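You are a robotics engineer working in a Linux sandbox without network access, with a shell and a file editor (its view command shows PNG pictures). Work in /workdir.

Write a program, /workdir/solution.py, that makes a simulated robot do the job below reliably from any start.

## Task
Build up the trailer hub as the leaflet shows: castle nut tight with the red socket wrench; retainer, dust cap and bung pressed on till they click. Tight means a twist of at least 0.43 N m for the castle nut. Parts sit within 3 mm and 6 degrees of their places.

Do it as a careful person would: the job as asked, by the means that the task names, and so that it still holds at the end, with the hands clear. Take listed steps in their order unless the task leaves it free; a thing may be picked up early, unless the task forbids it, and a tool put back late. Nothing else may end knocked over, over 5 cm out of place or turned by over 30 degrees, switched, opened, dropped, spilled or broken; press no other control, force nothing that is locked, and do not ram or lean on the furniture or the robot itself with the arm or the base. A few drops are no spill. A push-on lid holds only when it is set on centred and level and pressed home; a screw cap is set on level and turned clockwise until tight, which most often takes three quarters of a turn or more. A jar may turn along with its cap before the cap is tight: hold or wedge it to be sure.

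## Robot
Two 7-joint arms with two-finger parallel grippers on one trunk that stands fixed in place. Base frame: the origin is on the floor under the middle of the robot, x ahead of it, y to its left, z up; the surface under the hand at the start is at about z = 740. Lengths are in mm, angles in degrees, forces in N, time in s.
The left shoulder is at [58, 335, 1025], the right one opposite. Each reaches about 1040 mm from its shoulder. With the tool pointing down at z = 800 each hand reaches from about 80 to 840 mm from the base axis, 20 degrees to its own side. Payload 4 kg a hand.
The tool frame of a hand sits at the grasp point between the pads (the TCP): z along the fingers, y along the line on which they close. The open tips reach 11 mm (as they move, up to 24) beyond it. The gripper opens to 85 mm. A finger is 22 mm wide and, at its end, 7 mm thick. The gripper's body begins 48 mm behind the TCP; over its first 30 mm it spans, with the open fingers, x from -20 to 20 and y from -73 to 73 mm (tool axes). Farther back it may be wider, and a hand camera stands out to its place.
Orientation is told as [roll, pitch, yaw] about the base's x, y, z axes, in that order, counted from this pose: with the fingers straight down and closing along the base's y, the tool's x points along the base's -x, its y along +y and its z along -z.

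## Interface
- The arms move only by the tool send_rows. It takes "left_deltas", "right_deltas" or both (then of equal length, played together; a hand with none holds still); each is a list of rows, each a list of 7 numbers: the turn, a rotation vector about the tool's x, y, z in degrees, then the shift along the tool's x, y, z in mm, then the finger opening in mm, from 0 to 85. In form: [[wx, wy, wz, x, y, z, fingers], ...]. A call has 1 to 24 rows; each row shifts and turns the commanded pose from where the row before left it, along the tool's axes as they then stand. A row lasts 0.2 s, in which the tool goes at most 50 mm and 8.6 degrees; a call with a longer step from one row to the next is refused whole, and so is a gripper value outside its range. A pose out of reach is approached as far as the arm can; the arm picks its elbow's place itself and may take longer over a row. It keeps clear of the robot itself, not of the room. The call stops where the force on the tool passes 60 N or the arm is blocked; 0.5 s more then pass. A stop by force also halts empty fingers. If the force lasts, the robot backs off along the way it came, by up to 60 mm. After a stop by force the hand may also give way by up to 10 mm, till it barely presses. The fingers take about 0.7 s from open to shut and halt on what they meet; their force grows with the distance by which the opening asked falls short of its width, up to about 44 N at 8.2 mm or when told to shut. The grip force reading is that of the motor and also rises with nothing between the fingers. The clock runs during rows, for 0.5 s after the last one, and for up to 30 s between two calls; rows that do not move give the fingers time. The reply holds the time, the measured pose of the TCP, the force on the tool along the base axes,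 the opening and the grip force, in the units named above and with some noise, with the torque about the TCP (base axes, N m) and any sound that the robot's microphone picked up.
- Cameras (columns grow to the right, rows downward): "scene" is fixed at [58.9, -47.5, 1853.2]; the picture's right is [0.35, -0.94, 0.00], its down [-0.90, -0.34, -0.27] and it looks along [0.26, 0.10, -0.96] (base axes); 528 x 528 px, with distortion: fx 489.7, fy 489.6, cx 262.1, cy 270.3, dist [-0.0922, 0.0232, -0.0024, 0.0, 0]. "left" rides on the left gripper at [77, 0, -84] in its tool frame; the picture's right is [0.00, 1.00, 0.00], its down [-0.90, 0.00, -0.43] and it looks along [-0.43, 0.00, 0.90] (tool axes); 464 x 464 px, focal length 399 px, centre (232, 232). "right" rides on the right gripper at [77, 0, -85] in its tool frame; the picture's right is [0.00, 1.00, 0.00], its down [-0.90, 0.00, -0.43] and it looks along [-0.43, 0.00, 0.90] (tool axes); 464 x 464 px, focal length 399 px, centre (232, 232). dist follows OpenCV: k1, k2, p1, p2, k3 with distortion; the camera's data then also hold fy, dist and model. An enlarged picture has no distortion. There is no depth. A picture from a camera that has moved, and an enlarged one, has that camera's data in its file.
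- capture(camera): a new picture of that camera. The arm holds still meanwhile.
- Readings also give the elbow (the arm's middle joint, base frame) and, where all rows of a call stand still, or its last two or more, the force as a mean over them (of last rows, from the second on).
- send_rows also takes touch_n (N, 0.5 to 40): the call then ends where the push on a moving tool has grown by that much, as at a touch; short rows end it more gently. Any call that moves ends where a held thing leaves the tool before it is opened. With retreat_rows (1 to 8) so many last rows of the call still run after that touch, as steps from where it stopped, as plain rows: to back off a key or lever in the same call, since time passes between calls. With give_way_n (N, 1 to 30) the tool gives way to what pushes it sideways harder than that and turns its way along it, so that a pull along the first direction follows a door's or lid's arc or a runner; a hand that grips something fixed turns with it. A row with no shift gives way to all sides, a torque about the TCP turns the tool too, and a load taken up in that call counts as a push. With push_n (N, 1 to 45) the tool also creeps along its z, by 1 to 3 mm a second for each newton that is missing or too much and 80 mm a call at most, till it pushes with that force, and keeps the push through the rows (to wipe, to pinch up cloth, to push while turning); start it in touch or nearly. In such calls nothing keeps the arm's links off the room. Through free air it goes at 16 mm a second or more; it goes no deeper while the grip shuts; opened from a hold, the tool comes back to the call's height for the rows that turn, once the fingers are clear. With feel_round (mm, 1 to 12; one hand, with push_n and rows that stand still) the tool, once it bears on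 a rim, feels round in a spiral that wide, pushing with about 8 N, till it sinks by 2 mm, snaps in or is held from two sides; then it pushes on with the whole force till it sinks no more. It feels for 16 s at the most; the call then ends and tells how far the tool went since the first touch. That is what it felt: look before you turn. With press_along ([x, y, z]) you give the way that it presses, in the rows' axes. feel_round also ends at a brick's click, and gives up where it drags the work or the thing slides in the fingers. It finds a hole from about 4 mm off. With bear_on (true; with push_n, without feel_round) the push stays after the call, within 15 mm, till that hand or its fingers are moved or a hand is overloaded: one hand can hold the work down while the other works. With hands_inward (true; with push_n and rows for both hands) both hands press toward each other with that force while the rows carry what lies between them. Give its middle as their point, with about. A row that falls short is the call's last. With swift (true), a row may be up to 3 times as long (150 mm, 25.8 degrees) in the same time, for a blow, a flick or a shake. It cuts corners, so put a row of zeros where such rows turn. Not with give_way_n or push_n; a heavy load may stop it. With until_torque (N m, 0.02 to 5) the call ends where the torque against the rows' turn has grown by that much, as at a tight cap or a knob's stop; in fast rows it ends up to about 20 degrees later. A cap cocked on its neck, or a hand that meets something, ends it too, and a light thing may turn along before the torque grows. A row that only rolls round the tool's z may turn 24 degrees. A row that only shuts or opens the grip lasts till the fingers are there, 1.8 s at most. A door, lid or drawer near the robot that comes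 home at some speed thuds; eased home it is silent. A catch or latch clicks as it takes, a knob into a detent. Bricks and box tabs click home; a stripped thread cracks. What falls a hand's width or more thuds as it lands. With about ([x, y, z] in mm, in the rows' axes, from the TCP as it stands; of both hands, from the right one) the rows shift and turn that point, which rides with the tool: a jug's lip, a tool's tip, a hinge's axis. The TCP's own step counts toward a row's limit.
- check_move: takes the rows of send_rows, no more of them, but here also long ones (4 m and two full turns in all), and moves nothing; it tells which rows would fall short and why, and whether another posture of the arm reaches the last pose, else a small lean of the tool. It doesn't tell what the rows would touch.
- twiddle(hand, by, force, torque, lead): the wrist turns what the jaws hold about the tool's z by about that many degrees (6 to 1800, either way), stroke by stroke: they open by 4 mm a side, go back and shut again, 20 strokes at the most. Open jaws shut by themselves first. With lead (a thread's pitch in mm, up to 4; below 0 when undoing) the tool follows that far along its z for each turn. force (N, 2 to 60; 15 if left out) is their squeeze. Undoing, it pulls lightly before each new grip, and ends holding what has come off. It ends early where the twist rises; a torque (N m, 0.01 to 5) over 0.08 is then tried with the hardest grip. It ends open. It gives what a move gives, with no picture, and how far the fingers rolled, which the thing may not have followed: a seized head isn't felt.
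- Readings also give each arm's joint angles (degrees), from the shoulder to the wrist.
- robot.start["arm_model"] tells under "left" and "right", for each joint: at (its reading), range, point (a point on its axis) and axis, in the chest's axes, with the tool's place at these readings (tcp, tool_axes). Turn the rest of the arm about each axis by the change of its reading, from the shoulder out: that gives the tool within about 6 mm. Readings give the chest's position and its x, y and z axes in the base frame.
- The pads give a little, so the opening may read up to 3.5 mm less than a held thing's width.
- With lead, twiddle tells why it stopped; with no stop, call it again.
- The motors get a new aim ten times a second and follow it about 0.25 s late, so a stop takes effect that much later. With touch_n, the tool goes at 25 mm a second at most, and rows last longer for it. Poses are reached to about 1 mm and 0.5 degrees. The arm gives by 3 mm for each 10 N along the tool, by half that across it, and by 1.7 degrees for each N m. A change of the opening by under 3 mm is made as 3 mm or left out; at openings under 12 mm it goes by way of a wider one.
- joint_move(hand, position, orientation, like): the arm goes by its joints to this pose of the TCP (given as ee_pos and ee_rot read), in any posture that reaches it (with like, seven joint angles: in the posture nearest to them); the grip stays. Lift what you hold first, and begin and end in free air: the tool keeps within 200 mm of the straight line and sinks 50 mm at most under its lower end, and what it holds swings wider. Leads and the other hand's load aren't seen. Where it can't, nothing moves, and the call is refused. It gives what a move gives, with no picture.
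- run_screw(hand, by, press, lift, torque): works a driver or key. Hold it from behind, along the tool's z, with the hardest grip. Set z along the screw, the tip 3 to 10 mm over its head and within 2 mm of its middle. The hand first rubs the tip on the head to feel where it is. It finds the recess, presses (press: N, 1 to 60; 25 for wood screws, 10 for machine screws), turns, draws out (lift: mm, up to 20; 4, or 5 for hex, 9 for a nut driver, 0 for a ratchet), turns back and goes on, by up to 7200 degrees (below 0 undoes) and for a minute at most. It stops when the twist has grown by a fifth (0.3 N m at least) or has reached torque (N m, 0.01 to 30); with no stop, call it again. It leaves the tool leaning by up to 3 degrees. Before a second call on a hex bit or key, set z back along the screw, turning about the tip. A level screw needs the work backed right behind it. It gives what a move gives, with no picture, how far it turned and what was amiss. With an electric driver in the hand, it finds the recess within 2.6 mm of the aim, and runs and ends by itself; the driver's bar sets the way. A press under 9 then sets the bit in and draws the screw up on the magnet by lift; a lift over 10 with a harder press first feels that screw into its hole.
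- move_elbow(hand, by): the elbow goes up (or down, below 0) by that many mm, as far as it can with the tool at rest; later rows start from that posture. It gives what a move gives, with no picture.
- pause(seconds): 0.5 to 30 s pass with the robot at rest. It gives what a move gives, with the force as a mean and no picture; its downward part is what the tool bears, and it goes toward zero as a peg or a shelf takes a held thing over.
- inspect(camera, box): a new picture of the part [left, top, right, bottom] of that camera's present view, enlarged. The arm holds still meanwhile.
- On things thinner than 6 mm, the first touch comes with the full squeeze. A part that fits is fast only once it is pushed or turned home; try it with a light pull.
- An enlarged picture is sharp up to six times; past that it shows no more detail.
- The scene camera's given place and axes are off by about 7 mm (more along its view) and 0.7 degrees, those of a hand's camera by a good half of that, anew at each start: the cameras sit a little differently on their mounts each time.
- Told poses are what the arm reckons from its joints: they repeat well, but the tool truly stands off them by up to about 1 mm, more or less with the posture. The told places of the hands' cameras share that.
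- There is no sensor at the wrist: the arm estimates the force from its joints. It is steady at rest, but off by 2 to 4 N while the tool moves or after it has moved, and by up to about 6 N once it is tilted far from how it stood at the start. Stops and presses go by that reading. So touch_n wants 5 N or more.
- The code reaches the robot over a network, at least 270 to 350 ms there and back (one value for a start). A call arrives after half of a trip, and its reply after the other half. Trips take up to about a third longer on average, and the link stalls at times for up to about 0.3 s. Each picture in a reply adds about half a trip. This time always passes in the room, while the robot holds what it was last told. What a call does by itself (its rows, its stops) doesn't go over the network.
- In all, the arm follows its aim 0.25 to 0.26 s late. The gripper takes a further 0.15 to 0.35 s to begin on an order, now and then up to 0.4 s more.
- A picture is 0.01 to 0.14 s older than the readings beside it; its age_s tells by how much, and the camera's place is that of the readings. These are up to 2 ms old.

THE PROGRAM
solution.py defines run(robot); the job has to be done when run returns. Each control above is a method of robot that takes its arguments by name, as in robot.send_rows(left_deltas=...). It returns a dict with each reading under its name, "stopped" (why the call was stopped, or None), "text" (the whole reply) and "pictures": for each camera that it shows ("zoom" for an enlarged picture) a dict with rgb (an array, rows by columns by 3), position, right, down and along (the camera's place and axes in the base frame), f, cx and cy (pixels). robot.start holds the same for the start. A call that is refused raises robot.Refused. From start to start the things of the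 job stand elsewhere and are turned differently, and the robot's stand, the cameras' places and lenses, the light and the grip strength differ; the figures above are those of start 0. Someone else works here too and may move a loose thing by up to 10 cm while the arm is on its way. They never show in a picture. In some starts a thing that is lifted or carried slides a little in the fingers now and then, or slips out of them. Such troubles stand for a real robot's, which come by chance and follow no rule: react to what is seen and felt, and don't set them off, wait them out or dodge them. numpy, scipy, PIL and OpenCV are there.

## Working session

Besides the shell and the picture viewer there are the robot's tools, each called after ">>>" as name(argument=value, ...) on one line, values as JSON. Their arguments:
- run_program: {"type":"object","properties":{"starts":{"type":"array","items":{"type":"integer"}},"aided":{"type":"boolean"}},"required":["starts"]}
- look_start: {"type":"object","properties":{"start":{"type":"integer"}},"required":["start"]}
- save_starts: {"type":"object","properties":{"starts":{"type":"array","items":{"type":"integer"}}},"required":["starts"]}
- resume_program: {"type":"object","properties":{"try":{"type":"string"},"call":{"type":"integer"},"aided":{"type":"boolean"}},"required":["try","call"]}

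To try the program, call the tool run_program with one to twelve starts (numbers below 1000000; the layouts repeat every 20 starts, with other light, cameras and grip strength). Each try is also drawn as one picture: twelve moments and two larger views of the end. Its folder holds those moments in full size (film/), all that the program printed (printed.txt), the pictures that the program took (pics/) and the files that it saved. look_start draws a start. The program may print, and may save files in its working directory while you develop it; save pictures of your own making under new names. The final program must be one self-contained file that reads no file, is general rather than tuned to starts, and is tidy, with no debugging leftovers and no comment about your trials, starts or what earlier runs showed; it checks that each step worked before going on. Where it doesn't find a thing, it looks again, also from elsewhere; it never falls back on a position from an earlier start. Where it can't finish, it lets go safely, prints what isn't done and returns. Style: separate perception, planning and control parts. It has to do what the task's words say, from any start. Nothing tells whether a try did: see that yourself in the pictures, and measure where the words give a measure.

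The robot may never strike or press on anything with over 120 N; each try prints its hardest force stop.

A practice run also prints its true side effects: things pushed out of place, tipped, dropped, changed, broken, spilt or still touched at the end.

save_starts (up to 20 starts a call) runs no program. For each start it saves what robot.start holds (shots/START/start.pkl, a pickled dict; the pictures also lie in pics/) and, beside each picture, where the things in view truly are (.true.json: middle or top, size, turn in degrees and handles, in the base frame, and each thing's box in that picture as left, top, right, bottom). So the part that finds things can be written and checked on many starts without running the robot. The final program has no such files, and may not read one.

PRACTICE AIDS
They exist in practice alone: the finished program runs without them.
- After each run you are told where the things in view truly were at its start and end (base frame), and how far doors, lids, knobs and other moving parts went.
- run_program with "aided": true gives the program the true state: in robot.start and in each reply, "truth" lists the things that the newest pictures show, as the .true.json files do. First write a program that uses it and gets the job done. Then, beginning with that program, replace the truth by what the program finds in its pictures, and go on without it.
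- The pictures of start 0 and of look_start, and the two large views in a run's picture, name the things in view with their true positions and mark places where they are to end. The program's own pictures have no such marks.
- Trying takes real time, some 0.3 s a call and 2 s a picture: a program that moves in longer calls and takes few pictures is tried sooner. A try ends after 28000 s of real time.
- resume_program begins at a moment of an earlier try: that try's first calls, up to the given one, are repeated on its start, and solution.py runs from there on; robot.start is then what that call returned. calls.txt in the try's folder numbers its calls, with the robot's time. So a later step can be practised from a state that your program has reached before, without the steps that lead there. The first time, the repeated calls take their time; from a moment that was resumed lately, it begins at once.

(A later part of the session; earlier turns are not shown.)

```bash
cd /workdir; ls; ls src dev; wc -l src/*; ls runs | tail -5
```

```text
__pycache__
dev
pics
runs
shots
solution.py
src
start0
dev:
build.sh
collect.py
ctl.py
dbg.py
lib0.py
logs.py
mont.py
res.py
t_bung.py
t_cal.py
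t_close.py
t_dims.py
t_fall.py
t_held.py
t_mat.py
t_neg.py
t_prof.py
t_prof2.py
t_spot.py
t_table.py
vis.py
x1.py
x2.py
x3.py

src:
a_head.py
b_things.py
c_see.py
d_plan.py
e_control.py
f_job.py
   72 src/a_head.py
  258 src/b_things.py
  451 src/c_see.py
  317 src/d_plan.py
  206 src/e_control.py
  595 src/f_job.py
 1899 total
038_start7
039_start2
039_start5
039_start6
039_start9
```

```bash
cd /workdir; cat src/a_*.py src/b_things.py
```

```text
"""Build up a trailer hub on its spindle with a two-armed robot.

The file has five parts: the things of the job, perception, planning, control, and the job itself.
Lengths are in mm, angles in degrees, forces in N and twists in N m. Places are in the base frame.
"""
from contextlib import suppress
from copy import copy
from dataclasses import dataclass, field, replace
from functools import cached_property, partial

import cv2
import numpy as np
from scipy import ndimage
from scipy.optimize import least_squares
from scipy.spatial.transform import Rotation

TABLE_Z = 740.0
UP = np.array([0.0, 0.0, 1.0])


def vec(*values):
    return np.array(values, float)


def turn(rotation_vector):
    return Rotation.from_rotvec(rotation_vector, degrees=True).as_matrix()


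def turn_of(matrix):
    return Rotation.from_matrix(matrix).as_rotvec(degrees=True)


def heading(angle):
    """The level unit vector that points at this angle from the x axis."""
    return vec(np.cos(np.radians(angle)), np.sin(np.radians(angle)), 0)


def bearing_of(vector):
    return float(np.degrees(np.arctan2(vector[1], vector[0])))


def wrap(angle, period=360.0):
    return (angle + period / 2) % period - period / 2


def apart(a, b):
    """The distance of two places, seen from above."""
    return float(np.hypot(a[0] - b[0], a[1] - b[1]))


def at_height(place, z):
    return vec(place[0], place[1], z)


def unit(vectors):
    return vectors / np.linalg.norm(vectors, axis=-1, keepdims=True)


def angle_between(a, b):
    return float(np.degrees(np.arccos(np.clip(a @ b, -1, 1))))


def grid(*axes):
    """Every combination of the values along the given axes, one to a row."""
    return np.stack(np.meshgrid(*axes, indexing="ij"), -1).reshape(-1, len(axes)).astype(float)


def span(half, step):
    count = int(round(half / step))
    return np.arange(-count, count + 1) * step


# ======================================================================================
# The things of the job
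# ======================================================================================
# An outline lists points on a thing's edges, from the middle of its foot. A row holds the point,
# the edge's direction there and, where the edge is the side of a round rod, the rod's signed radius.

def ring(radius, z, centre=(0, 0), count=48, start=0.0, end=360.0):
    angles = np.radians(start + (end - start) * (np.arange(count) + 0.5) / count)
    cos, sin, zero = np.cos(angles), np.sin(angles), np.zeros(count)
    return np.stack([centre[0] + radius * cos, centre[1] + radius * sin, zero + z,
                     -sin, cos, zero, zero], 1)


def line(start, end, count, radius=0.0):
    points = np.linspace(start, end, count)
    along = np.tile(unit(points[-1] - points[0]), (count, 1))
    return np.column_stack([points, along, np.full(count, radius)])


def rod(start, end, count, radius):
    return np.vstack([line(start, end, count, radius), line(start, end, count, -radius)])


def around(outline, times):
    """The outline, repeated evenly about the upright axis."""
    turns = [turn(UP * 360 * i / times) for i in range(times)]
    return np.vstack([np.column_stack([outline[:, :3] @ t.T, outline[:, 3:6] @ t.T, outline[:, 6]])
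                      for t in turns])


def annulus(inner, outer, z):
    return np.vstack([ring(outer, z), ring(inner, z)])


@dataclass(frozen=True, eq=False)
class Kind:
    """What one thing looks like, and how it is held and fitted. Heights count from its foot."""
    name: str
    profile: tuple                # (radius, height) of the corners of its body, from the foot up
    outline: np.ndarray           # the edges that show from above when it stands upright
    zones: tuple                  # (inner radius, outer radius, materials, share) as seen from above
    bulk: tuple = ()              # (x, y, radius, height) of upright cylinders round what stands out
    period: float = 0.0           # the turn after which it looks the same; 0 for a round thing
    stand: float = 0.0            # how far over the table it is laid out

    width: float = 0.0            # between the pads
    squeeze: float = 0.0          # the opening to ask for, to hold it
    tips: float = 0.0             # how low the finger tips reach when they hold it
    skew: float = 0.0             # its yaw less the hand's, when held
    foot: np.ndarray = None       # its lower edge
    held_outline: np.ndarray = None

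    seat: float = 0.0             # the height of its place on the spindle, over the table
    entry: float = 0.0            # it is well onto the spindle once it is this low
    press_opening: float = 19.0   # the opening at which the finger tips bear on its top
    press_lean: float = 0.0       # the lean at which the palm passes the spindle's tip meanwhile
    press_force: float = 46.0
    clicks: bool = False

    materials: str = "steel"      # the colours by which it is spotted after a fall
    colour_share: float = 0.5     # how far up its height the middle of these colours lies
    details: np.ndarray = None    # its edges besides those of the profile
    lying: tuple = (90, 0)        # its tilt, and its turn about its own axis, when it lies on its side
    waist: float = 0.0            # where the pads take it when it isn't upright
    faceted: bool = False
    reversible: bool = False

    @property
    def height(self):
        return self.profile[-1][1]

    @property
    def radius(self):
        return max(radius for radius, _ in self.profile)

    @property
    def extent(self):
        """How far it reaches from its axis."""
        return float(max(np.hypot(*self.outline[:, :2].T).max(), self.radius))

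    @cached_property
    def cylinders(self):
        """Upright cylinders that enclose it, as rows of x, y, radius and height."""
        steps = [(0, 0, radius, z) for i, (radius, z) in enumerate(self.profile)
                 if all(radius > higher for higher, _ in self.profile[i + 1:])]
        return np.array([*steps, *self.bulk], float)

    @cached_property
    def edges(self):
        """Its edges on all sides, hidden or not."""
        if self.faceted:
            return self.details
        rings = [ring(radius, z, count=int(2 * radius)) for radius, z in self.profile]
        sides = [rod((0, 0, low), (0, 0, high), int((high - low) / 2), np.linspace(lower, upper, int((high - low) / 2)))
                 for (lower, low), (upper, high) in zip(self.profile, self.profile[1:]) if high - low > 5]
        return np.vstack(rings + sides + [self.details])


def bores(*openings):
    return np.vstack([ring(radius, z, count=int(2 * radius) + 6) for radius, z in openings])


STUD_TOPS = around(ring(4.9, 60.3, (50.85, 0), 16), 4)

SEAL = Kind(
    "grease seal", ((24.7, 0), (24.7, 8)), annulus(17.06, 24.54, 8),
    ((0, 14, "table", 0.7), (18, 23.5, "brown", 0.8), (28, 33, "table", 0.6)),
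    width=49, squeeze=38, tips=1.5, foot=ring(24.5, 0),
    seat=50.5, entry=85, press_opening=36, press_lean=35,
    materials="brown", details=bores((17, 0), (17, 8)), waist=4)
LARGE_BEARING = Kind(
    "large bearing", ((20.8, 0), (21.3, 3.9), (18.1, 14.2), (17.1, 15)), annulus(13.32, 17.1, 15),
    ((0, 11.5, "table dark", 0.8), (14, 16.5, "steel wood", 0.8), (18, 21.5, "wood gold", 0.35),
     (27, 32, "table", 0.6)),
    width=42.8, tips=0.2, foot=ring(22, 2),
    seat=58.5, entry=85, press_opening=28,
    materials="steel wood gold", details=bores((13.7, 0), (13.3, 15)), lying=(107, 0), waist=3)
HUB = Kind(
    "hub casting", ((29, 0), (29, 24), (64.1, 24.1), (64.1, 34), (29.5, 34.1), (27.9, 70)),
    np.vstack([annulus(23.44, 27.9, 70), STUD_TOPS]),
    ((22, 42, "blue", 0.7), (90, 100, "table", 0.4)),
    bulk=tuple((*(51 * heading(angle))[:2], 6, 61) for angle in range(0, 360, 90)), period=90,
    width=56.4, tips=45, skew=45, foot=np.zeros((0, 7)),
    seat=50, entry=60, press_opening=44, press_force=15,
    materials="blue", details=np.vstack([bores((23.4, 70)), STUD_TOPS]), waist=11)
SMALL_BEARING = Kind(
    "small bearing", ((15.2, 0), (19.6, 11.2), (18.8, 15)), annulus(11.24, 18.63, 15),
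    ((0, 9, "table", 0.8), (12, 14, "steel", 0.8), (14, 17.5, "steel", 0.9), (22, 26, "table", 0.75)),
    width=38.8, tips=8, foot=ring(20, 11),
    seat=101, entry=120,
    materials="steel wood gold", details=bores((10.8, 0), (11.4, 15)), lying=(72, 0), waist=12)
WASHER = Kind(
    "spindle washer", ((16.4, 0), (16.4, 4)), annulus(9.16, 16.27, 4),
    ((10, 15.5, "steel", 0.8), (19, 26, "wood", 0.8)), stand=18,
    width=31.9, tips=0.7, foot=ring(17, 0.7),
    seat=116, entry=128, press_force=15,
    details=bores((9.2, 0), (9.2, 4)), waist=2, reversible=True)
NUT = Kind(
    "castle nut", ((12, 0), (12, 14)),
    around(np.vstack([line((12.0, -4.5, 14), (12.0, 4.5, 14), 9), ring(8.15, 14, (0, 0), 5, -12, 12)]), 6),
    ((8.5, 12, "gold", 0.7), (17, 22, "table", 0.75)), period=60,
    width=24, tips=6, skew=30, foot=around(line((12, -6, 0), (12, 6, 0), 12), 6),
    seat=119.5, entry=132.5,
    materials="gold", faceted=True, waist=6.5,
    details=around(np.vstack([
        line((12, -6, 0), (12, 6, 0), 8), line((12, 6.9, 1), (12, 6.9, 10), 6),
        line((12, -3.8, 14), (12, 3.8, 14), 6), line((12, -4.5, 11.5), (12, -4.5, 13.3), 2),
        line((12, 4.5, 11.5), (12, 4.5, 13.3), 2), ring(8.15, 0, (0, 0), 6, -30, 30),
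        ring(8.15, 14, (0, 0), 3, -12, 12)]), 6))
WRENCH = Kind(
    "red socket wrench", ((17.7, 0), (17.7, 35.4), (11, 42), (11, 78)),
    np.vstack([ring(11.12, 78), around(rod((16, 0, 68), (56, 0, 68), 14, 6.92), 2)]),
    ((0, 9, "steel wood dark table", 0.8), (14, 28, "red", 0.16), (40, 56, "red", 0.07)),
    bulk=tuple((x, 0, 9, 76) for x in (-52, -38, -24, 24, 38, 52)), period=180,
    width=35.5, tips=18, skew=206,
    held_outline=np.vstack([rod((18, 0, 68.7), (52, 0, 68.7), 20, 6.95), line((0, 0, 42), (0, 0, 60), 8, 11),
                            ring(17.7, 35.4, (0, 0), 20, -80, 10), ring(17.7, 2.8, (0, 0), 20, -80, 20)]),
    seat=120, entry=128,
    materials="red", colour_share=0.88, details=around(rod((16, 0, 68.7), (56, 0, 68.7), 20, 6.95), 2),
    lying=(100, 90), waist=20)
RETAINER = Kind(
    "nut retainer", ((16.7, 0), (16.9, 12)), annulus(5.32, 16.88, 12),
    ((6.5, 16, "dark", 0.85), (20, 25, "table", 0.75)),
    width=33.3, tips=2, foot=ring(16.9, 0),
    seat=125, entry=134, press_opening=14, clicks=True,
    materials="dark black", details=bores((15.2, 0), (5.3, 12)), waist=6)
CAP = Kind(
    "dust cap", ((22.1, 0), (22.1, 4.4), (24.3, 4.5), (24.3, 6.1), (22, 6.2), (22, 34.9), (19.4, 38)),
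    np.vstack([ring(19.63, 38), ring(8.89, 37)]),
    ((0, 6.5, "table dark black blue", 0.8), (9.5, 12, "steel", 0.85), (12, 18.5, "steel", 0.9),
     (21, 25, "steel dark", 0.2), (32, 38, "table", 0.5)),
    width=43.7, tips=14, foot=ring(24.5, 4),
    seat=116, entry=122, clicks=True,
    details=bores((20, 0), (8.9, 38)), lying=(95, 0), waist=21)
BUNG = Kind(
    "rubber bung", ((7.5, 0), (8.7, 5), (13, 5.1), (13, 12.8), (11.8, 14)), ring(12.97, 13.5, count=72),
    ((0, 11.5, "red", 0.95), (17, 22, "table", 0.85)),
    width=25.5, squeeze=21.5, tips=7.5,
    held_outline=np.vstack([around(ring(11.92, 14, (0, 0), 24, -65, 65), 2), ring(13, 4.9, (0, 0), 24, 130, 230)]),
    seat=149, entry=157, press_opening=0, clicks=True,
    materials="red", details=np.zeros((0, 7)), waist=9)
SPINDLE = Kind(
    "spindle", ((23, 0), (23, 58), (13, 58.1), (13, 116), (8, 133), (5, 143)),
    around(np.vstack([ring(9.4, 11.2, (54, 54), 24), line((70, -62, 10), (70, 62, 10), 12)]), 4),
    ((28, 62, "dark black", 0.8), (102, 112, "table", 0.5)),
    bulk=((0, 0, 72, 10), *((x, y, 29, 10) for x, y in grid((-50, 50), (-50, 50))),
          *((x, y, 10, 18) for x, y in grid((-54, 54), (-54, 54)))),
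    period=90)
SPINDLE_TIP = ring(3.5, SPINDLE.height, count=24)
WASHER_STAND = ((43, 8), (12, 18), (7, 21))
THREAD_PITCH = 2.0

PARTS = (SEAL, LARGE_BEARING, HUB, SMALL_BEARING, WASHER, NUT, RETAINER, CAP, BUNG)
LOOSE = PARTS + (WRENCH,)


@dataclass(frozen=True)
class Thing:
    """A thing as it was seen: the middle of its foot, its axes, and how well it matched (0 to 1)."""
    kind: Kind
    pos: np.ndarray
    rot: np.ndarray = field(default_factory=lambda: np.eye(3))
    match: float = 0.0

    @property
    def yaw(self):
        return bearing_of(self.rot[:, 0])

    @property
    def axis(self):
        return self.rot[:, 2]

    @property
    def tilt(self):
        return angle_between(self.axis, UP)

    @property
    def upright(self):
        return self.tilt < 15

    @property
    def on_its_side(self):
        return 15 <= self.tilt <= 165

    @property
    def top(self):
        return self.pos + self.axis * self.kind.height

    @property
    def middle(self):
        return (self.pos + self.top) / 2

    @property
    def waist(self):
        return self.pos + self.axis * self.kind.waist

    @property
    def lowest(self):
        """The height of its lowest point."""
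        sine = np.hypot(*self.axis[:2])
        return min(self.pos[2] + z * self.axis[2] - radius * sine for radius, z in self.kind.profile)

    def moved(self, shift=(0, 0, 0), rotation=(0, 0, 0), about=None):
        """Turned about a point (its top, if none is given) and shifted, along the frame's axes."""
        about, rot = self.top if about is None else about, turn(rotation)
        return replace(self, pos=about + rot @ (self.pos - about) + shift, rot=rot @ self.rot)

    def laid_on(self, place):
        """Shifted to rest on a level surface, with its middle over the given point of it."""
        return self.moved(place - at_height(self.middle, self.lowest))

    def seen_from(self, pose):
        return replace(self, pos=(self.pos - pose.pos) @ pose.rot, rot=pose.rot.T @ self.rot)

    def carried_by(self, pose):
        return replace(self, pos=pose.pos + pose.rot @ self.pos, rot=pose.rot @ self.rot)
```

```bash
cd /workdir; cat src/c_see.py
```

```text
# ======================================================================================
# Perception
# ======================================================================================

# Colours as (log red/green, log blue/green, log green), counted from the table's colour.
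SWATCHES = {
    "table": ((0, 0, 0.15), (0, 0, -0.25), (-0.02, 0, -0.65), (0, 0.06, -1.0)),
    "steel": ((0.14, 0.22, 0.65), (0.14, 0.22, 0.3), (0.15, 0.2, 0), (0.24, 0.14, 0), (0.24, 0.14, 0.4)),
    "dark": ((0.13, 0.24, -0.3), (0.13, 0.24, -0.85), (0.18, 0.16, -0.7)),
    "black": ((0.1, 0.2, -1.6), (0.2, 0.05, -1.4), (0.15, 0.2, -2.3)),
    "brown": ((0.45, 0.05, -0.4), (0.5, 0.05, -0.8), (0.65, 0.05, -0.7)),
    "red": ((1.17, 0.1, -0.5), (1.17, 0.1, -1.2)),
    "blue": ((-0.05, 0.43, -0.1), (-0.08, 0.45, -0.6), (-0.08, 0.45, -1.2)),
    "wood": ((0.28, -0.06, 0.35), (0.3, -0.08, 0)),
    "gold": ((0.2, -0.3, 0.55), (0.35, -0.6, 0.3), (0.45, -0.7, -0.3), (0.25, -0.5, -0.9)),
}
COLOUR_WEIGHTS = vec(1, 1, 0.25)
TABLE_HUE = vec(-0.16, -0.21)
WORK_AREA = (vec(150, -660), vec(950, 660))
MAP_STEP = 2.0
FAIR_MATCH = 0.5
GOOD_MATCH = 0.6
SURE_MATCH = 0.72


class View:
    """One picture with its camera; `correction` shifts and turns the camera along its own axes."""

    def __init__(self, picture, correction=np.zeros(6)):
        self.rgb = np.asarray(picture["rgb"])
        self.focal = picture["f"]
        self.centre = vec(picture["cx"], picture["cy"]) - 0.5
        self.told_pos = np.asarray(picture["position"], float)
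        self.told_rot = np.stack([picture["right"], picture["down"], picture["along"]], 1)
        self.correct(correction)

    def correct(self, correction):
        self.pos = self.told_pos + self.told_rot @ correction[:3]
        self.rot = self.told_rot @ turn(correction[3:])

    def seen_from(self, pose):
        """This view, with its camera given in the frame of a hand."""
        view = copy(self)
        view.pos, view.rot = (self.pos - pose.pos) @ pose.rot, pose.rot.T @ self.rot
        return view

    def project(self, points):
        local = (points - self.pos) @ self.rot
        return self.centre + self.focal * local[..., :2] / np.maximum(local[..., 2:], 1.0)

    def pixels_per_mm(self, point):
        return self.focal / max((point - self.pos) @ self.rot[:, 2], 1.0)

    def level_with(self, point, z):
        """Where the line of sight through a point meets the level z."""
        return self.pos + (point - self.pos) * (z - self.pos[2]) / (point[2] - self.pos[2])

    def shows(self, pixels, margin=3):
        size = vec(*self.rgb.shape[1::-1])
        return np.all((pixels >= margin) & (pixels <= size - 1 - margin), axis=-1)

    def from_above(self, image, z, step):
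        """`image` laid onto the level z over the work area: rows along x, columns along y."""
        low, high = WORK_AREA
        camera = np.array([[self.focal, 0, self.centre[0]], [0, self.focal, self.centre[1]], [0, 0, 1]])
        plane = np.stack([vec(0, step, 0), vec(step, 0, 0), vec(*low, z) - self.pos], 1)
        size = tuple(int(n) for n in (high - low)[::-1] / step)
        return cv2.warpPerspective(image, camera @ self.rot.T @ plane, size,
                                   flags=cv2.INTER_LINEAR | cv2.WARP_INVERSE_MAP)

    @cached_property
    def logs(self):
        return cv2.GaussianBlur(np.log(self.rgb.astype(np.float32) + 8), (0, 0), 0.7)

    @cached_property
    def materials(self):
        """For each material a mask of the pixels whose colour is nearest to it."""
        red, green, blue = cv2.split(self.logs)
        colours = np.dstack([red - green, blue - green, green])
        sample, hue = colours[::4, ::4].reshape(-1, 3), TABLE_HUE
        brightness = np.median(sample[:, 2])
        for width in (0.18, 0.12, 0.08, 0.06):
            near = sample[np.linalg.norm(sample[:, :2] - hue, axis=1) < width]
            if len(near) > 100:
                hue, brightness = np.median(near[:, :2], axis=0), np.median(near[:, 2])
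        colours = ((colours - vec(*hue, brightness)) * COLOUR_WEIGHTS).astype(np.float32)
        misfits = [np.min([np.square(colours - np.float32(COLOUR_WEIGHTS * swatch)) @ np.ones(3, np.float32)
                           for swatch in swatches], axis=0) for swatches in SWATCHES.values()]
        nearest = np.argmin(misfits, axis=0)
        return {name: (nearest == i).astype(np.float32) for i, name in enumerate(SWATCHES)}

    @cached_property
    def shades(self):
        """The picture on a scale on which grain is about as strong in the dark as in the light."""
        return cv2.GaussianBlur(np.sqrt(self.rgb.astype(np.float32) + 4), (0, 0), 0.8)

    def gradients(self, blur):
        image = cv2.GaussianBlur(self.shades, (0, 0), blur) if blur else self.shades
        return [cv2.Sobel(image, cv2.CV_32F, dx, 1 - dx, scale=1 / 8) for dx in (1, 0)]

    @cached_property
    def grain(self):
        """The slope that noise alone gives."""
        across, down = self.gradients(0)
        return max(float(np.percentile(np.sqrt((across ** 2 + down ** 2).sum(2)), 35)), 0.01)

    @cached_property
    def edge_fields(self):
        return {}

    def edge_field(self, blur):
        """Edge directions as doubled angles, near unit length at a clear edge."""
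        blur = round(4 * blur) / 4
        if blur not in self.edge_fields:
            across, down = self.gradients(blur)
            xx, yy, xy = (across * across).sum(2), (down * down).sum(2), (across * down).sum(2)
            self.edge_fields[blur] = np.dstack([xx - yy, 2 * xy]) / (xx + yy + (4 * self.grain) ** 2)[..., None]
        return self.edge_fields[blur]

    def agreement(self, edges, pixels, normals):
        """How well the edges at these pixels lie across the normals, from -1 to 1."""
        last = np.array(edges.shape[1::-1]) - 1
        column, row = np.moveaxis(np.clip(np.rint(pixels).astype(int), 0, last), -1, 0)
        x, y = normals.T
        return (edges[row, column] * np.stack([x * x - y * y, 2 * x * y], 1)).sum(-1) * self.shows(pixels)


def trace(view, outline, thing):
    """An outline's points and directions in the base frame, for a thing as `view` sees it."""
    points = thing.pos + outline[:, :3] @ thing.rot.T
    along = outline[:, 3:6] @ thing.rot.T
    return points + outline[:, 6:] * unit(np.cross(along, points - view.pos)), along


def normals_in(view, points, along):
    return unit(view.project(points + 0.1 * along) - view.project(points))[:, ::-1] * (1, -1)


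def search(view, outline, guess, step, shifts, rotations=((0, 0, 0),), about=None):
    """The best of the given shifts and turns of `guess`, judged by the edges under its outline."""
    edges = view.edge_field(max(0.0, 0.5 * step * view.pixels_per_mm(guess.top) - 0.5))
    best = replace(guess, match=-1.0)
    for rotation in rotations:
        turned = guess.moved(rotation=rotation, about=about)
        points, along = trace(view, outline, turned)
        pixels = view.project(points + shifts[:, None])
        scores = view.agreement(edges, pixels, normals_in(view, points, along)).mean(1)
        if scores.max() > best.match:
            best = replace(turned.moved(shifts[scores.argmax()]), match=float(scores.max()))
    return best


def nearest_edges(view, outline, thing, reach):
    """For each point of the outline: the nearest clear edge across it, its normal, and whether one is there."""
    points, along = trace(view, outline, thing)
    pixels, normals = view.project(points), normals_in(view, points, along)
    offsets = span(reach + 1, 0.25)
    probes = (pixels[:, None] + normals[:, None] * offsets[:, None]).astype(np.float32)
    profiles = cv2.remap(view.shades, probes[..., 0], probes[..., 1], cv2.INTER_CUBIC)
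    slopes = np.linalg.norm(profiles[:, 4:] - profiles[:, :-4], axis=2)
    peaks = slopes * (slopes >= ndimage.maximum_filter1d(slopes, 5, axis=1))
    peaks[:, [0, -1]] = 0
    offsets = offsets[2:-2]
    choice = (np.sqrt(peaks) * np.exp(-(offsets / reach) ** 2)).argmax(1)
    targets = pixels + normals * offsets[choice, None]
    return targets, normals, (peaks.max(1) > 0) & (view.agreement(view.edge_field(0), targets, normals) > 0.4)


def misfit(view, outline, thing, edges):
    targets, normals, found = edges
    return ((view.project(trace(view, outline, thing)[0]) - targets) * normals).sum(1)[found]


def match_of(view, outline, thing):
    """The share of the outline that lies on edges of the picture."""
    slack = max(0.8, 0.3 * view.pixels_per_mm(thing.top))
    errors = misfit(view, outline, thing, nearest_edges(view, outline, thing, 2 * slack))
    return float((np.abs(errors) < slack).sum() / len(outline))


def refine(view, outline, guess, free):
    """Fit an outline to the picture. `free` names what may change: shifts xyz, turns XYZ."""
    chosen = ["xyzXYZ".index(letter) for letter in free]

    def changed(thing, values):
        change = np.zeros(6)
        change[chosen] = values
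        return thing.moved(change[:3], change[3:])

    thing, scale = guess, view.pixels_per_mm(guess.top)
    for reach in (1.2, 0.8, 0.6, 0.5):
        edges = nearest_edges(view, outline, thing, max(1.5, reach * scale))
        if edges[2].sum() < 0.2 * len(outline):
            return replace(thing, match=0.0)
        solved = least_squares(lambda v: np.r_[misfit(view, outline, changed(thing, v), edges), 0.1 * v],
                               np.zeros(len(chosen)), loss="cauchy", f_scale=max(0.5, 0.12 * scale))
        thing = changed(thing, solved.x)
    return replace(thing, match=match_of(view, outline, thing))


def level_shifts(half, step):
    return grid(span(half, step), span(half, step), [0])


def visible_edges(view, thing):
    """The edges of a thing that its own body doesn't hide from the camera."""
    kind = thing.kind
    points = (trace(view, kind.edges, thing)[0] - thing.pos) @ thing.rot
    sight = unit((view.pos - thing.pos) @ thing.rot - points)
    x, y, z = (points[:, None] + sight[:, None] * np.geomspace(1, 60, 14)[:, None]).T
    radii, heights = np.array(kind.profile).T
    return kind.edges[np.all(np.hypot(x, y) > np.interp(z, heights, radii, 0, 0) - 0.15, axis=0)]


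def locate(view, guess, half):
    """Fit a thing that rests within `half` of the guess, the same way up."""
    kind = guess.kind
    outline = kind.outline if guess.upright else visible_edges(view, guess)
    coarse = 2.5 if kind.extent > 30 else 1.0
    yaws = span(15 if guess.on_its_side else kind.period / 2, np.degrees(1.3 * coarse / kind.extent))
    thing = search(view, outline, guess, coarse, level_shifts(half, coarse), np.outer(yaws, UP))
    if kind.extent > 30:
        thing = search(view, outline, thing, 0.75, level_shifts(3, 0.75), np.outer(span(3, 1), UP))
    return refine(view, outline, thing, "xyZ" if len(yaws) > 1 else "xy")


def colour_score(view, zones, z, step):
    """For each place on the level z, how well the colours round it suit the zones, from 0 to 1."""
    score = 1.0
    for inner, outer, materials, share in zones:
        mask = sum(view.materials[name] for name in materials.split())
        radii = np.hypot(*np.meshgrid(span(outer, step), span(outer, step)))
        kernel = ((radii >= inner) & (radii <= outer)).astype(np.float32)
        covered = cv2.filter2D(view.from_above(mask, z, step), -1, kernel / kernel.sum())
        score = score * np.clip(2 * covered / share - 1, 0, 1)
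    return cv2.GaussianBlur(score, (0, 0), 1.0)


def peaks_of(score, step, spacing, least, count):
    """The places of the highest peaks of a score, with their values."""
    peaks = []
    for _ in range(count):
        _, value, _, (column, row) = cv2.minMaxLoc(score)
        if value < least:
            break
        plateau = ndimage.label(score > 0.9 * value)[0]
        middle = ndimage.center_of_mass(plateau == plateau[row, column])
        peaks.append((WORK_AREA[0] + step * vec(*middle), value))
        cv2.circle(score, (column, row), int(spacing / step), 0, -1)
    return peaks


def spot(view, kinds):
    """Everything in a wide view that looks like one of the kinds as it is laid out, best first."""
    things = []
    for kind in kinds:
        foot_z, size = TABLE_Z + kind.stand, kind.zones[-1][1]
        step = 1.5 if size < 45 else 3.0
        score = colour_score(view, kind.zones, foot_z + kind.outline[0, 2], step)
        for place, colour in peaks_of(score, step, size, 0.2, 3):
            thing = locate(view, Thing(kind, at_height(place, foot_z)), 20 if kind.period >= 90 else 4)
            things.append(replace(thing, match=np.sqrt(thing.match) * colour))
    return sorted(things, key=lambda thing: -thing.match)


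def table_top(views):
    """A map of the work area that tells where the views show the bare top of the table."""
    return np.max([view.from_above(view.materials["table"], TABLE_Z, MAP_STEP) for view in views], axis=0) > 0.5


def bare_places(top):
    """Places round which there is nothing but the table's top."""
    stride = 20
    room = MAP_STEP * ndimage.distance_transform_edt(np.pad(top, 1))[1:-1:stride, 1:-1:stride]
    return [at_height(WORK_AREA[0] + MAP_STEP * stride * cell, TABLE_Z) for cell in np.argwhere(room > 100)]


def spot_strays(view, kind, top, known):
    """The places over the table that have a kind's colours and aren't hidden by the known cylinders."""
    z, size = TABLE_Z + 10, 0.8 * kind.extent / MAP_STEP
    coloured = sum(view.materials[name] for name in kind.materials.split())
    rows, columns = coloured.shape
    coloured[2 * rows // 3:, :columns // 4] = coloured[2 * rows // 3:, -columns // 4:] = 0    # the fingers
    mask = view.from_above(coloured, z, MAP_STEP) * ndimage.binary_erosion(ndimage.binary_fill_holes(top), None, 4)
    for *end, radius in known:
        for point in np.linspace(at_height(end, TABLE_Z), end, 12):
            row, column = (view.level_with(point, z)[:2] - WORK_AREA[0]) / MAP_STEP
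            width = (radius + 3) * (view.pos[2] - z) / (view.pos[2] - point[2]) / MAP_STEP
            cv2.circle(mask, (round(column), round(row)), round(width), 0, -1)
    near, wide = (cv2.GaussianBlur(mask, (0, 0), share * size) for share in (0.75, 1.5))
    peaks = peaks_of(near - 1.5 * wide, MAP_STEP, 2 * kind.extent, 0.02, 3)
    return [at_height(place, z) for place, value in peaks if value > 0.25 * peaks[0][1]]


def postures(kind):
    """The axes that a fallen thing may have, in a group for each tilt. It rests freely in the first three."""
    lying, spin = kind.lying
    groups = []
    for tilt in (0, lying, 180, *range(15, 180, 15)):
        sine = heading(tilt)[1]
        yaws = span(180, 6 if tilt == lying else 12 / sine) if tilt % 180 else span(kind.period / 2, 6)
        if tilt <= 90 or not kind.reversible:
            groups.append(Rotation.from_euler("zyz", grid([spin], [tilt], yaws), degrees=True).as_matrix())
    return groups


def resting(view, thing, floor):
    """The thing, moved along the line of sight till it touches a floor."""
    return thing.moved(view.level_with(thing.middle, floor + thing.middle[2] - thing.lowest) - thing.middle)


def polish(view, thing, floor):
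    """Fit a thing on a floor from a rough guess."""
    if thing.kind.period:
        thing = search(view, visible_edges(view, thing), thing, 1.0, level_shifts(1, 1),
                       np.outer(span(thing.kind.period / 2, 4), thing.axis), thing.middle)
    edges = visible_edges(view, thing)
    thing = search(view, edges, thing, 0.5, level_shifts(2, 0.5), grid(*[span(3, 3)] * 3), thing.middle)
    thing = resting(view, refine(view, edges, thing, "xyXYZ"), floor)
    return refine(view, visible_edges(view, thing), thing, "xyXYZ")


def locate_fallen(view, kind, place, floors):
    """Fit a thing that the camera sees near a place; it may lie any way up, on any of the floors."""
    fits = []
    for floor in floors:
        groups = []
        for group in postures(kind):
            things = [resting(view, Thing(kind, place - kind.colour_share * kind.height * rot[:, 2], rot), floor)
                      for rot in group]
            things = [search(view, visible_edges(view, thing), thing, 1.0, level_shifts(12, 1)) for thing in things]
            groups.append(sorted(things, key=lambda thing: -thing.match)[:2])
        leaning = sorted(sum(groups[3:], []), key=lambda thing: -thing.match)[:4]
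        fits += [(polish(view, thing, floor), 1.0) for thing in sum(groups[:3], [])]
        fits += [(polish(view, thing, floor), 0.8) for thing in leaning]
    dbg('    fits', sorted([(round((t.match - 0.3) * w * np.sqrt(len(visible_edges(view, t))), 1), round(t.match, 2), round(t.tilt), round(t.lowest)) for t, w in fits])[::-1][:5])
    return max(fits, key=lambda fit: (fit[0].match - 0.3) * fit[1] * np.sqrt(len(visible_edges(view, fit[0]))))[0]


def outline_in_hand(hold, opening):
    """The edges of a held thing that the hand's camera sees clear of the pads."""
    kind = hold.kind
    if kind.held_outline is not None:
        return kind.held_outline
    ahead = (kind.foot[:, :2] @ hold.rot[0, :2]) > 0.6 * np.hypot(*kind.foot[:, :2].T)
    outline = np.vstack([kind.outline, kind.foot[ahead]])
    if kind.squeeze:
        squash = min(1.0, opening / kind.width)
        outline = outline * (1, squash, 1, 1, squash, 1, 1)
    along, across = (outline[:, :2] @ hold.rot[:2, :2].T).T
    return outline[(np.abs(across) < opening / 2 - 1.2) | (along > 20)]


def locate_held(view, guess, opening):
    """Fit a held thing in the hand's frame. It may have slid along the pads or swung between them."""
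    kind, outline = guess.kind, outline_in_hand(guess, opening)
    pads = guess.pos + guess.axis * min(kind.tips + 8, kind.height)
    spins = span(15, 3) if kind.period else [0]
    free = "xyzZ" if kind.period else "xyz"
    steady = search(view, outline, guess, 0.75, grid(span(3, 0.75), span(1.5, 0.75), span(3, 0.75)),
                    grid([0], [0], spins))
    steady = refine(view, outline, steady, free)
    swung = search(view, outline, guess, 1.0, grid(span(8, 1), [0], span(12, 1.5) + 3),
                   grid([0], span(24, 3), spins[::2]), pads)
    swung = max((refine(view, outline, start, free + "Y") for start in (steady, swung)),
                key=lambda thing: thing.match)
    dbg('   held', steady.pos - guess.pos, round(steady.match, 2), 'swung', swung.pos - guess.pos, round(swung.match, 2), 'ang', round(angle_between(swung.axis, guess.axis), 1))
    if swung.match > steady.match + 0.1 or (swung.match >= steady.match - 0.02
                                            and angle_between(swung.axis, steady.axis) > 4):
        return swung
    return steady


def locate_on_spindle(view, kind, axis):
    """Fit a part that is on the spindle, at its place or anywhere above it, level or cocked."""
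    guess = Thing(kind, at_height(axis, TABLE_Z + kind.seat))
    highest = SPINDLE.height + 14 - kind.seat
    yaws = span(kind.period / 2, 1.5 if kind.extent > 30 else 4)
    level = search(view, kind.outline, guess, 0.5, grid(*[span(0.5, 0.5)] * 2, np.arange(-3, highest, 0.6)),
                   np.outer(yaws, UP))
    free = "xyzZ" if kind.period else "xyz"
    thing = refine(view, kind.outline, level, free)
    if thing.match < 0.7:
        cocked = search(view, kind.outline, replace(guess, rot=level.rot), 0.8,
                        grid(*[span(3.2, 0.8)] * 2, np.arange(0, highest, 1.5)), grid(*[span(21, 7)] * 2, [0]))
        cocked = refine(view, kind.outline, cocked, free + "XY")
        if cocked.match > thing.match + 0.1:
            return cocked
    sight = unit(thing.top - view.pos)
    along = (axis[:2] - thing.pos[:2]) @ sight[:2] / (sight[:2] @ sight[:2])
    return thing.moved(sight * np.clip(along, -3, 3))


def locate_tip(view, spindle, half):
    tip = search(view, SPINDLE_TIP, spindle, 0.3, level_shifts(half, 0.3))
    return refine(view, SPINDLE_TIP, tip, "xy")


def calibrate(plates, tips, spindle):
    """A hand camera's correction and the spindle's place, from its plate and tip seen from all sides."""
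    def placed(values):
        for view in plates + tips:
            view.correct(values[:6])
        return spindle.moved((*values[6:8], 0), UP * values[8])

    def solve(values, fits):
        edges = [(view, outline, nearest_edges(view, outline, fit, 1.5)) for view, outline, fit in fits]

        def errors(trial):
            thing = placed(trial)
            return np.concatenate([misfit(view, outline, thing, found) / view.pixels_per_mm(thing.pos)
                                   for view, outline, found in edges]
                                  + [trial[:6] * (0.03, 0.03, 0.03, 1, 1, 1)])

        return least_squares(errors, values, loss="soft_l1", f_scale=0.4).x

    fits = []
    for view in plates:
        fit = search(view, SPINDLE.outline, spindle, 2.0, grid(span(20, 2), span(20, 2), span(12, 4)),
                     np.outer(span(3, 1.5), UP))
        fit = search(view, SPINDLE.outline, fit, 0.7, grid(span(3, 0.7), span(3, 0.7), span(4, 1)))
        fits.append((view, SPINDLE.outline, refine(view, SPINDLE.outline, fit, "xyzXYZ")))
    values = solve(np.zeros(9), fits)
    for _ in range(2):
        thing = placed(values)
        fits = ([(view, SPINDLE.outline, refine(view, SPINDLE.outline, thing, "xyz")) for view in plates]
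                + [(view, SPINDLE_TIP, locate_tip(view, thing, 2.4)) for view in tips])
        values = solve(values, [entry for entry in fits if entry[2].match > 0.5])
    thing = placed(values)
    dbg('   calib', values, [round(f.match, 2) for _, _, f in fits], [locate_tip(v, thing, 2.4).pos[:2] - thing.pos[:2] for v in tips])
    return values[:6], replace(thing, match=float(np.mean([fit.match for _, _, fit in fits])))


def leaflet_foot(views, behind_x):
    """The two ends of the line on which the leaflet stands, or None."""
    step = 4.0
    table, light = (np.max([view.from_above(view.materials[name], TABLE_Z, step) for view in views], axis=0)
                    > 0.5 for name in ("table", "steel"))
    sheet = (light & ~table).astype(np.uint8)
    sheet[:max(0, int((behind_x - WORK_AREA[0][0]) / step))] = 0
    sheet = cv2.morphologyEx(sheet, cv2.MORPH_CLOSE, np.ones((3, 3), np.uint8))
    contours = cv2.findContours(sheet, cv2.RETR_EXTERNAL, cv2.CHAIN_APPROX_SIMPLE)[0]
    largest = max(contours, key=cv2.contourArea, default=None)
    if largest is None or cv2.contourArea(largest) * step ** 2 < 15000:
        return None
    corners = WORK_AREA[0] + step * cv2.approxPolyDP(cv2.convexHull(largest), 3, True)[:, 0, ::-1]
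    edges = [(a, b) for a, b in zip(corners, np.roll(corners, 1, axis=0))
             if a[0] + b[0] < 2 * corners[:, 0].mean()]
    return max(edges, key=lambda edge: abs(edge[0][1] - edge[1][1]), default=None)
```

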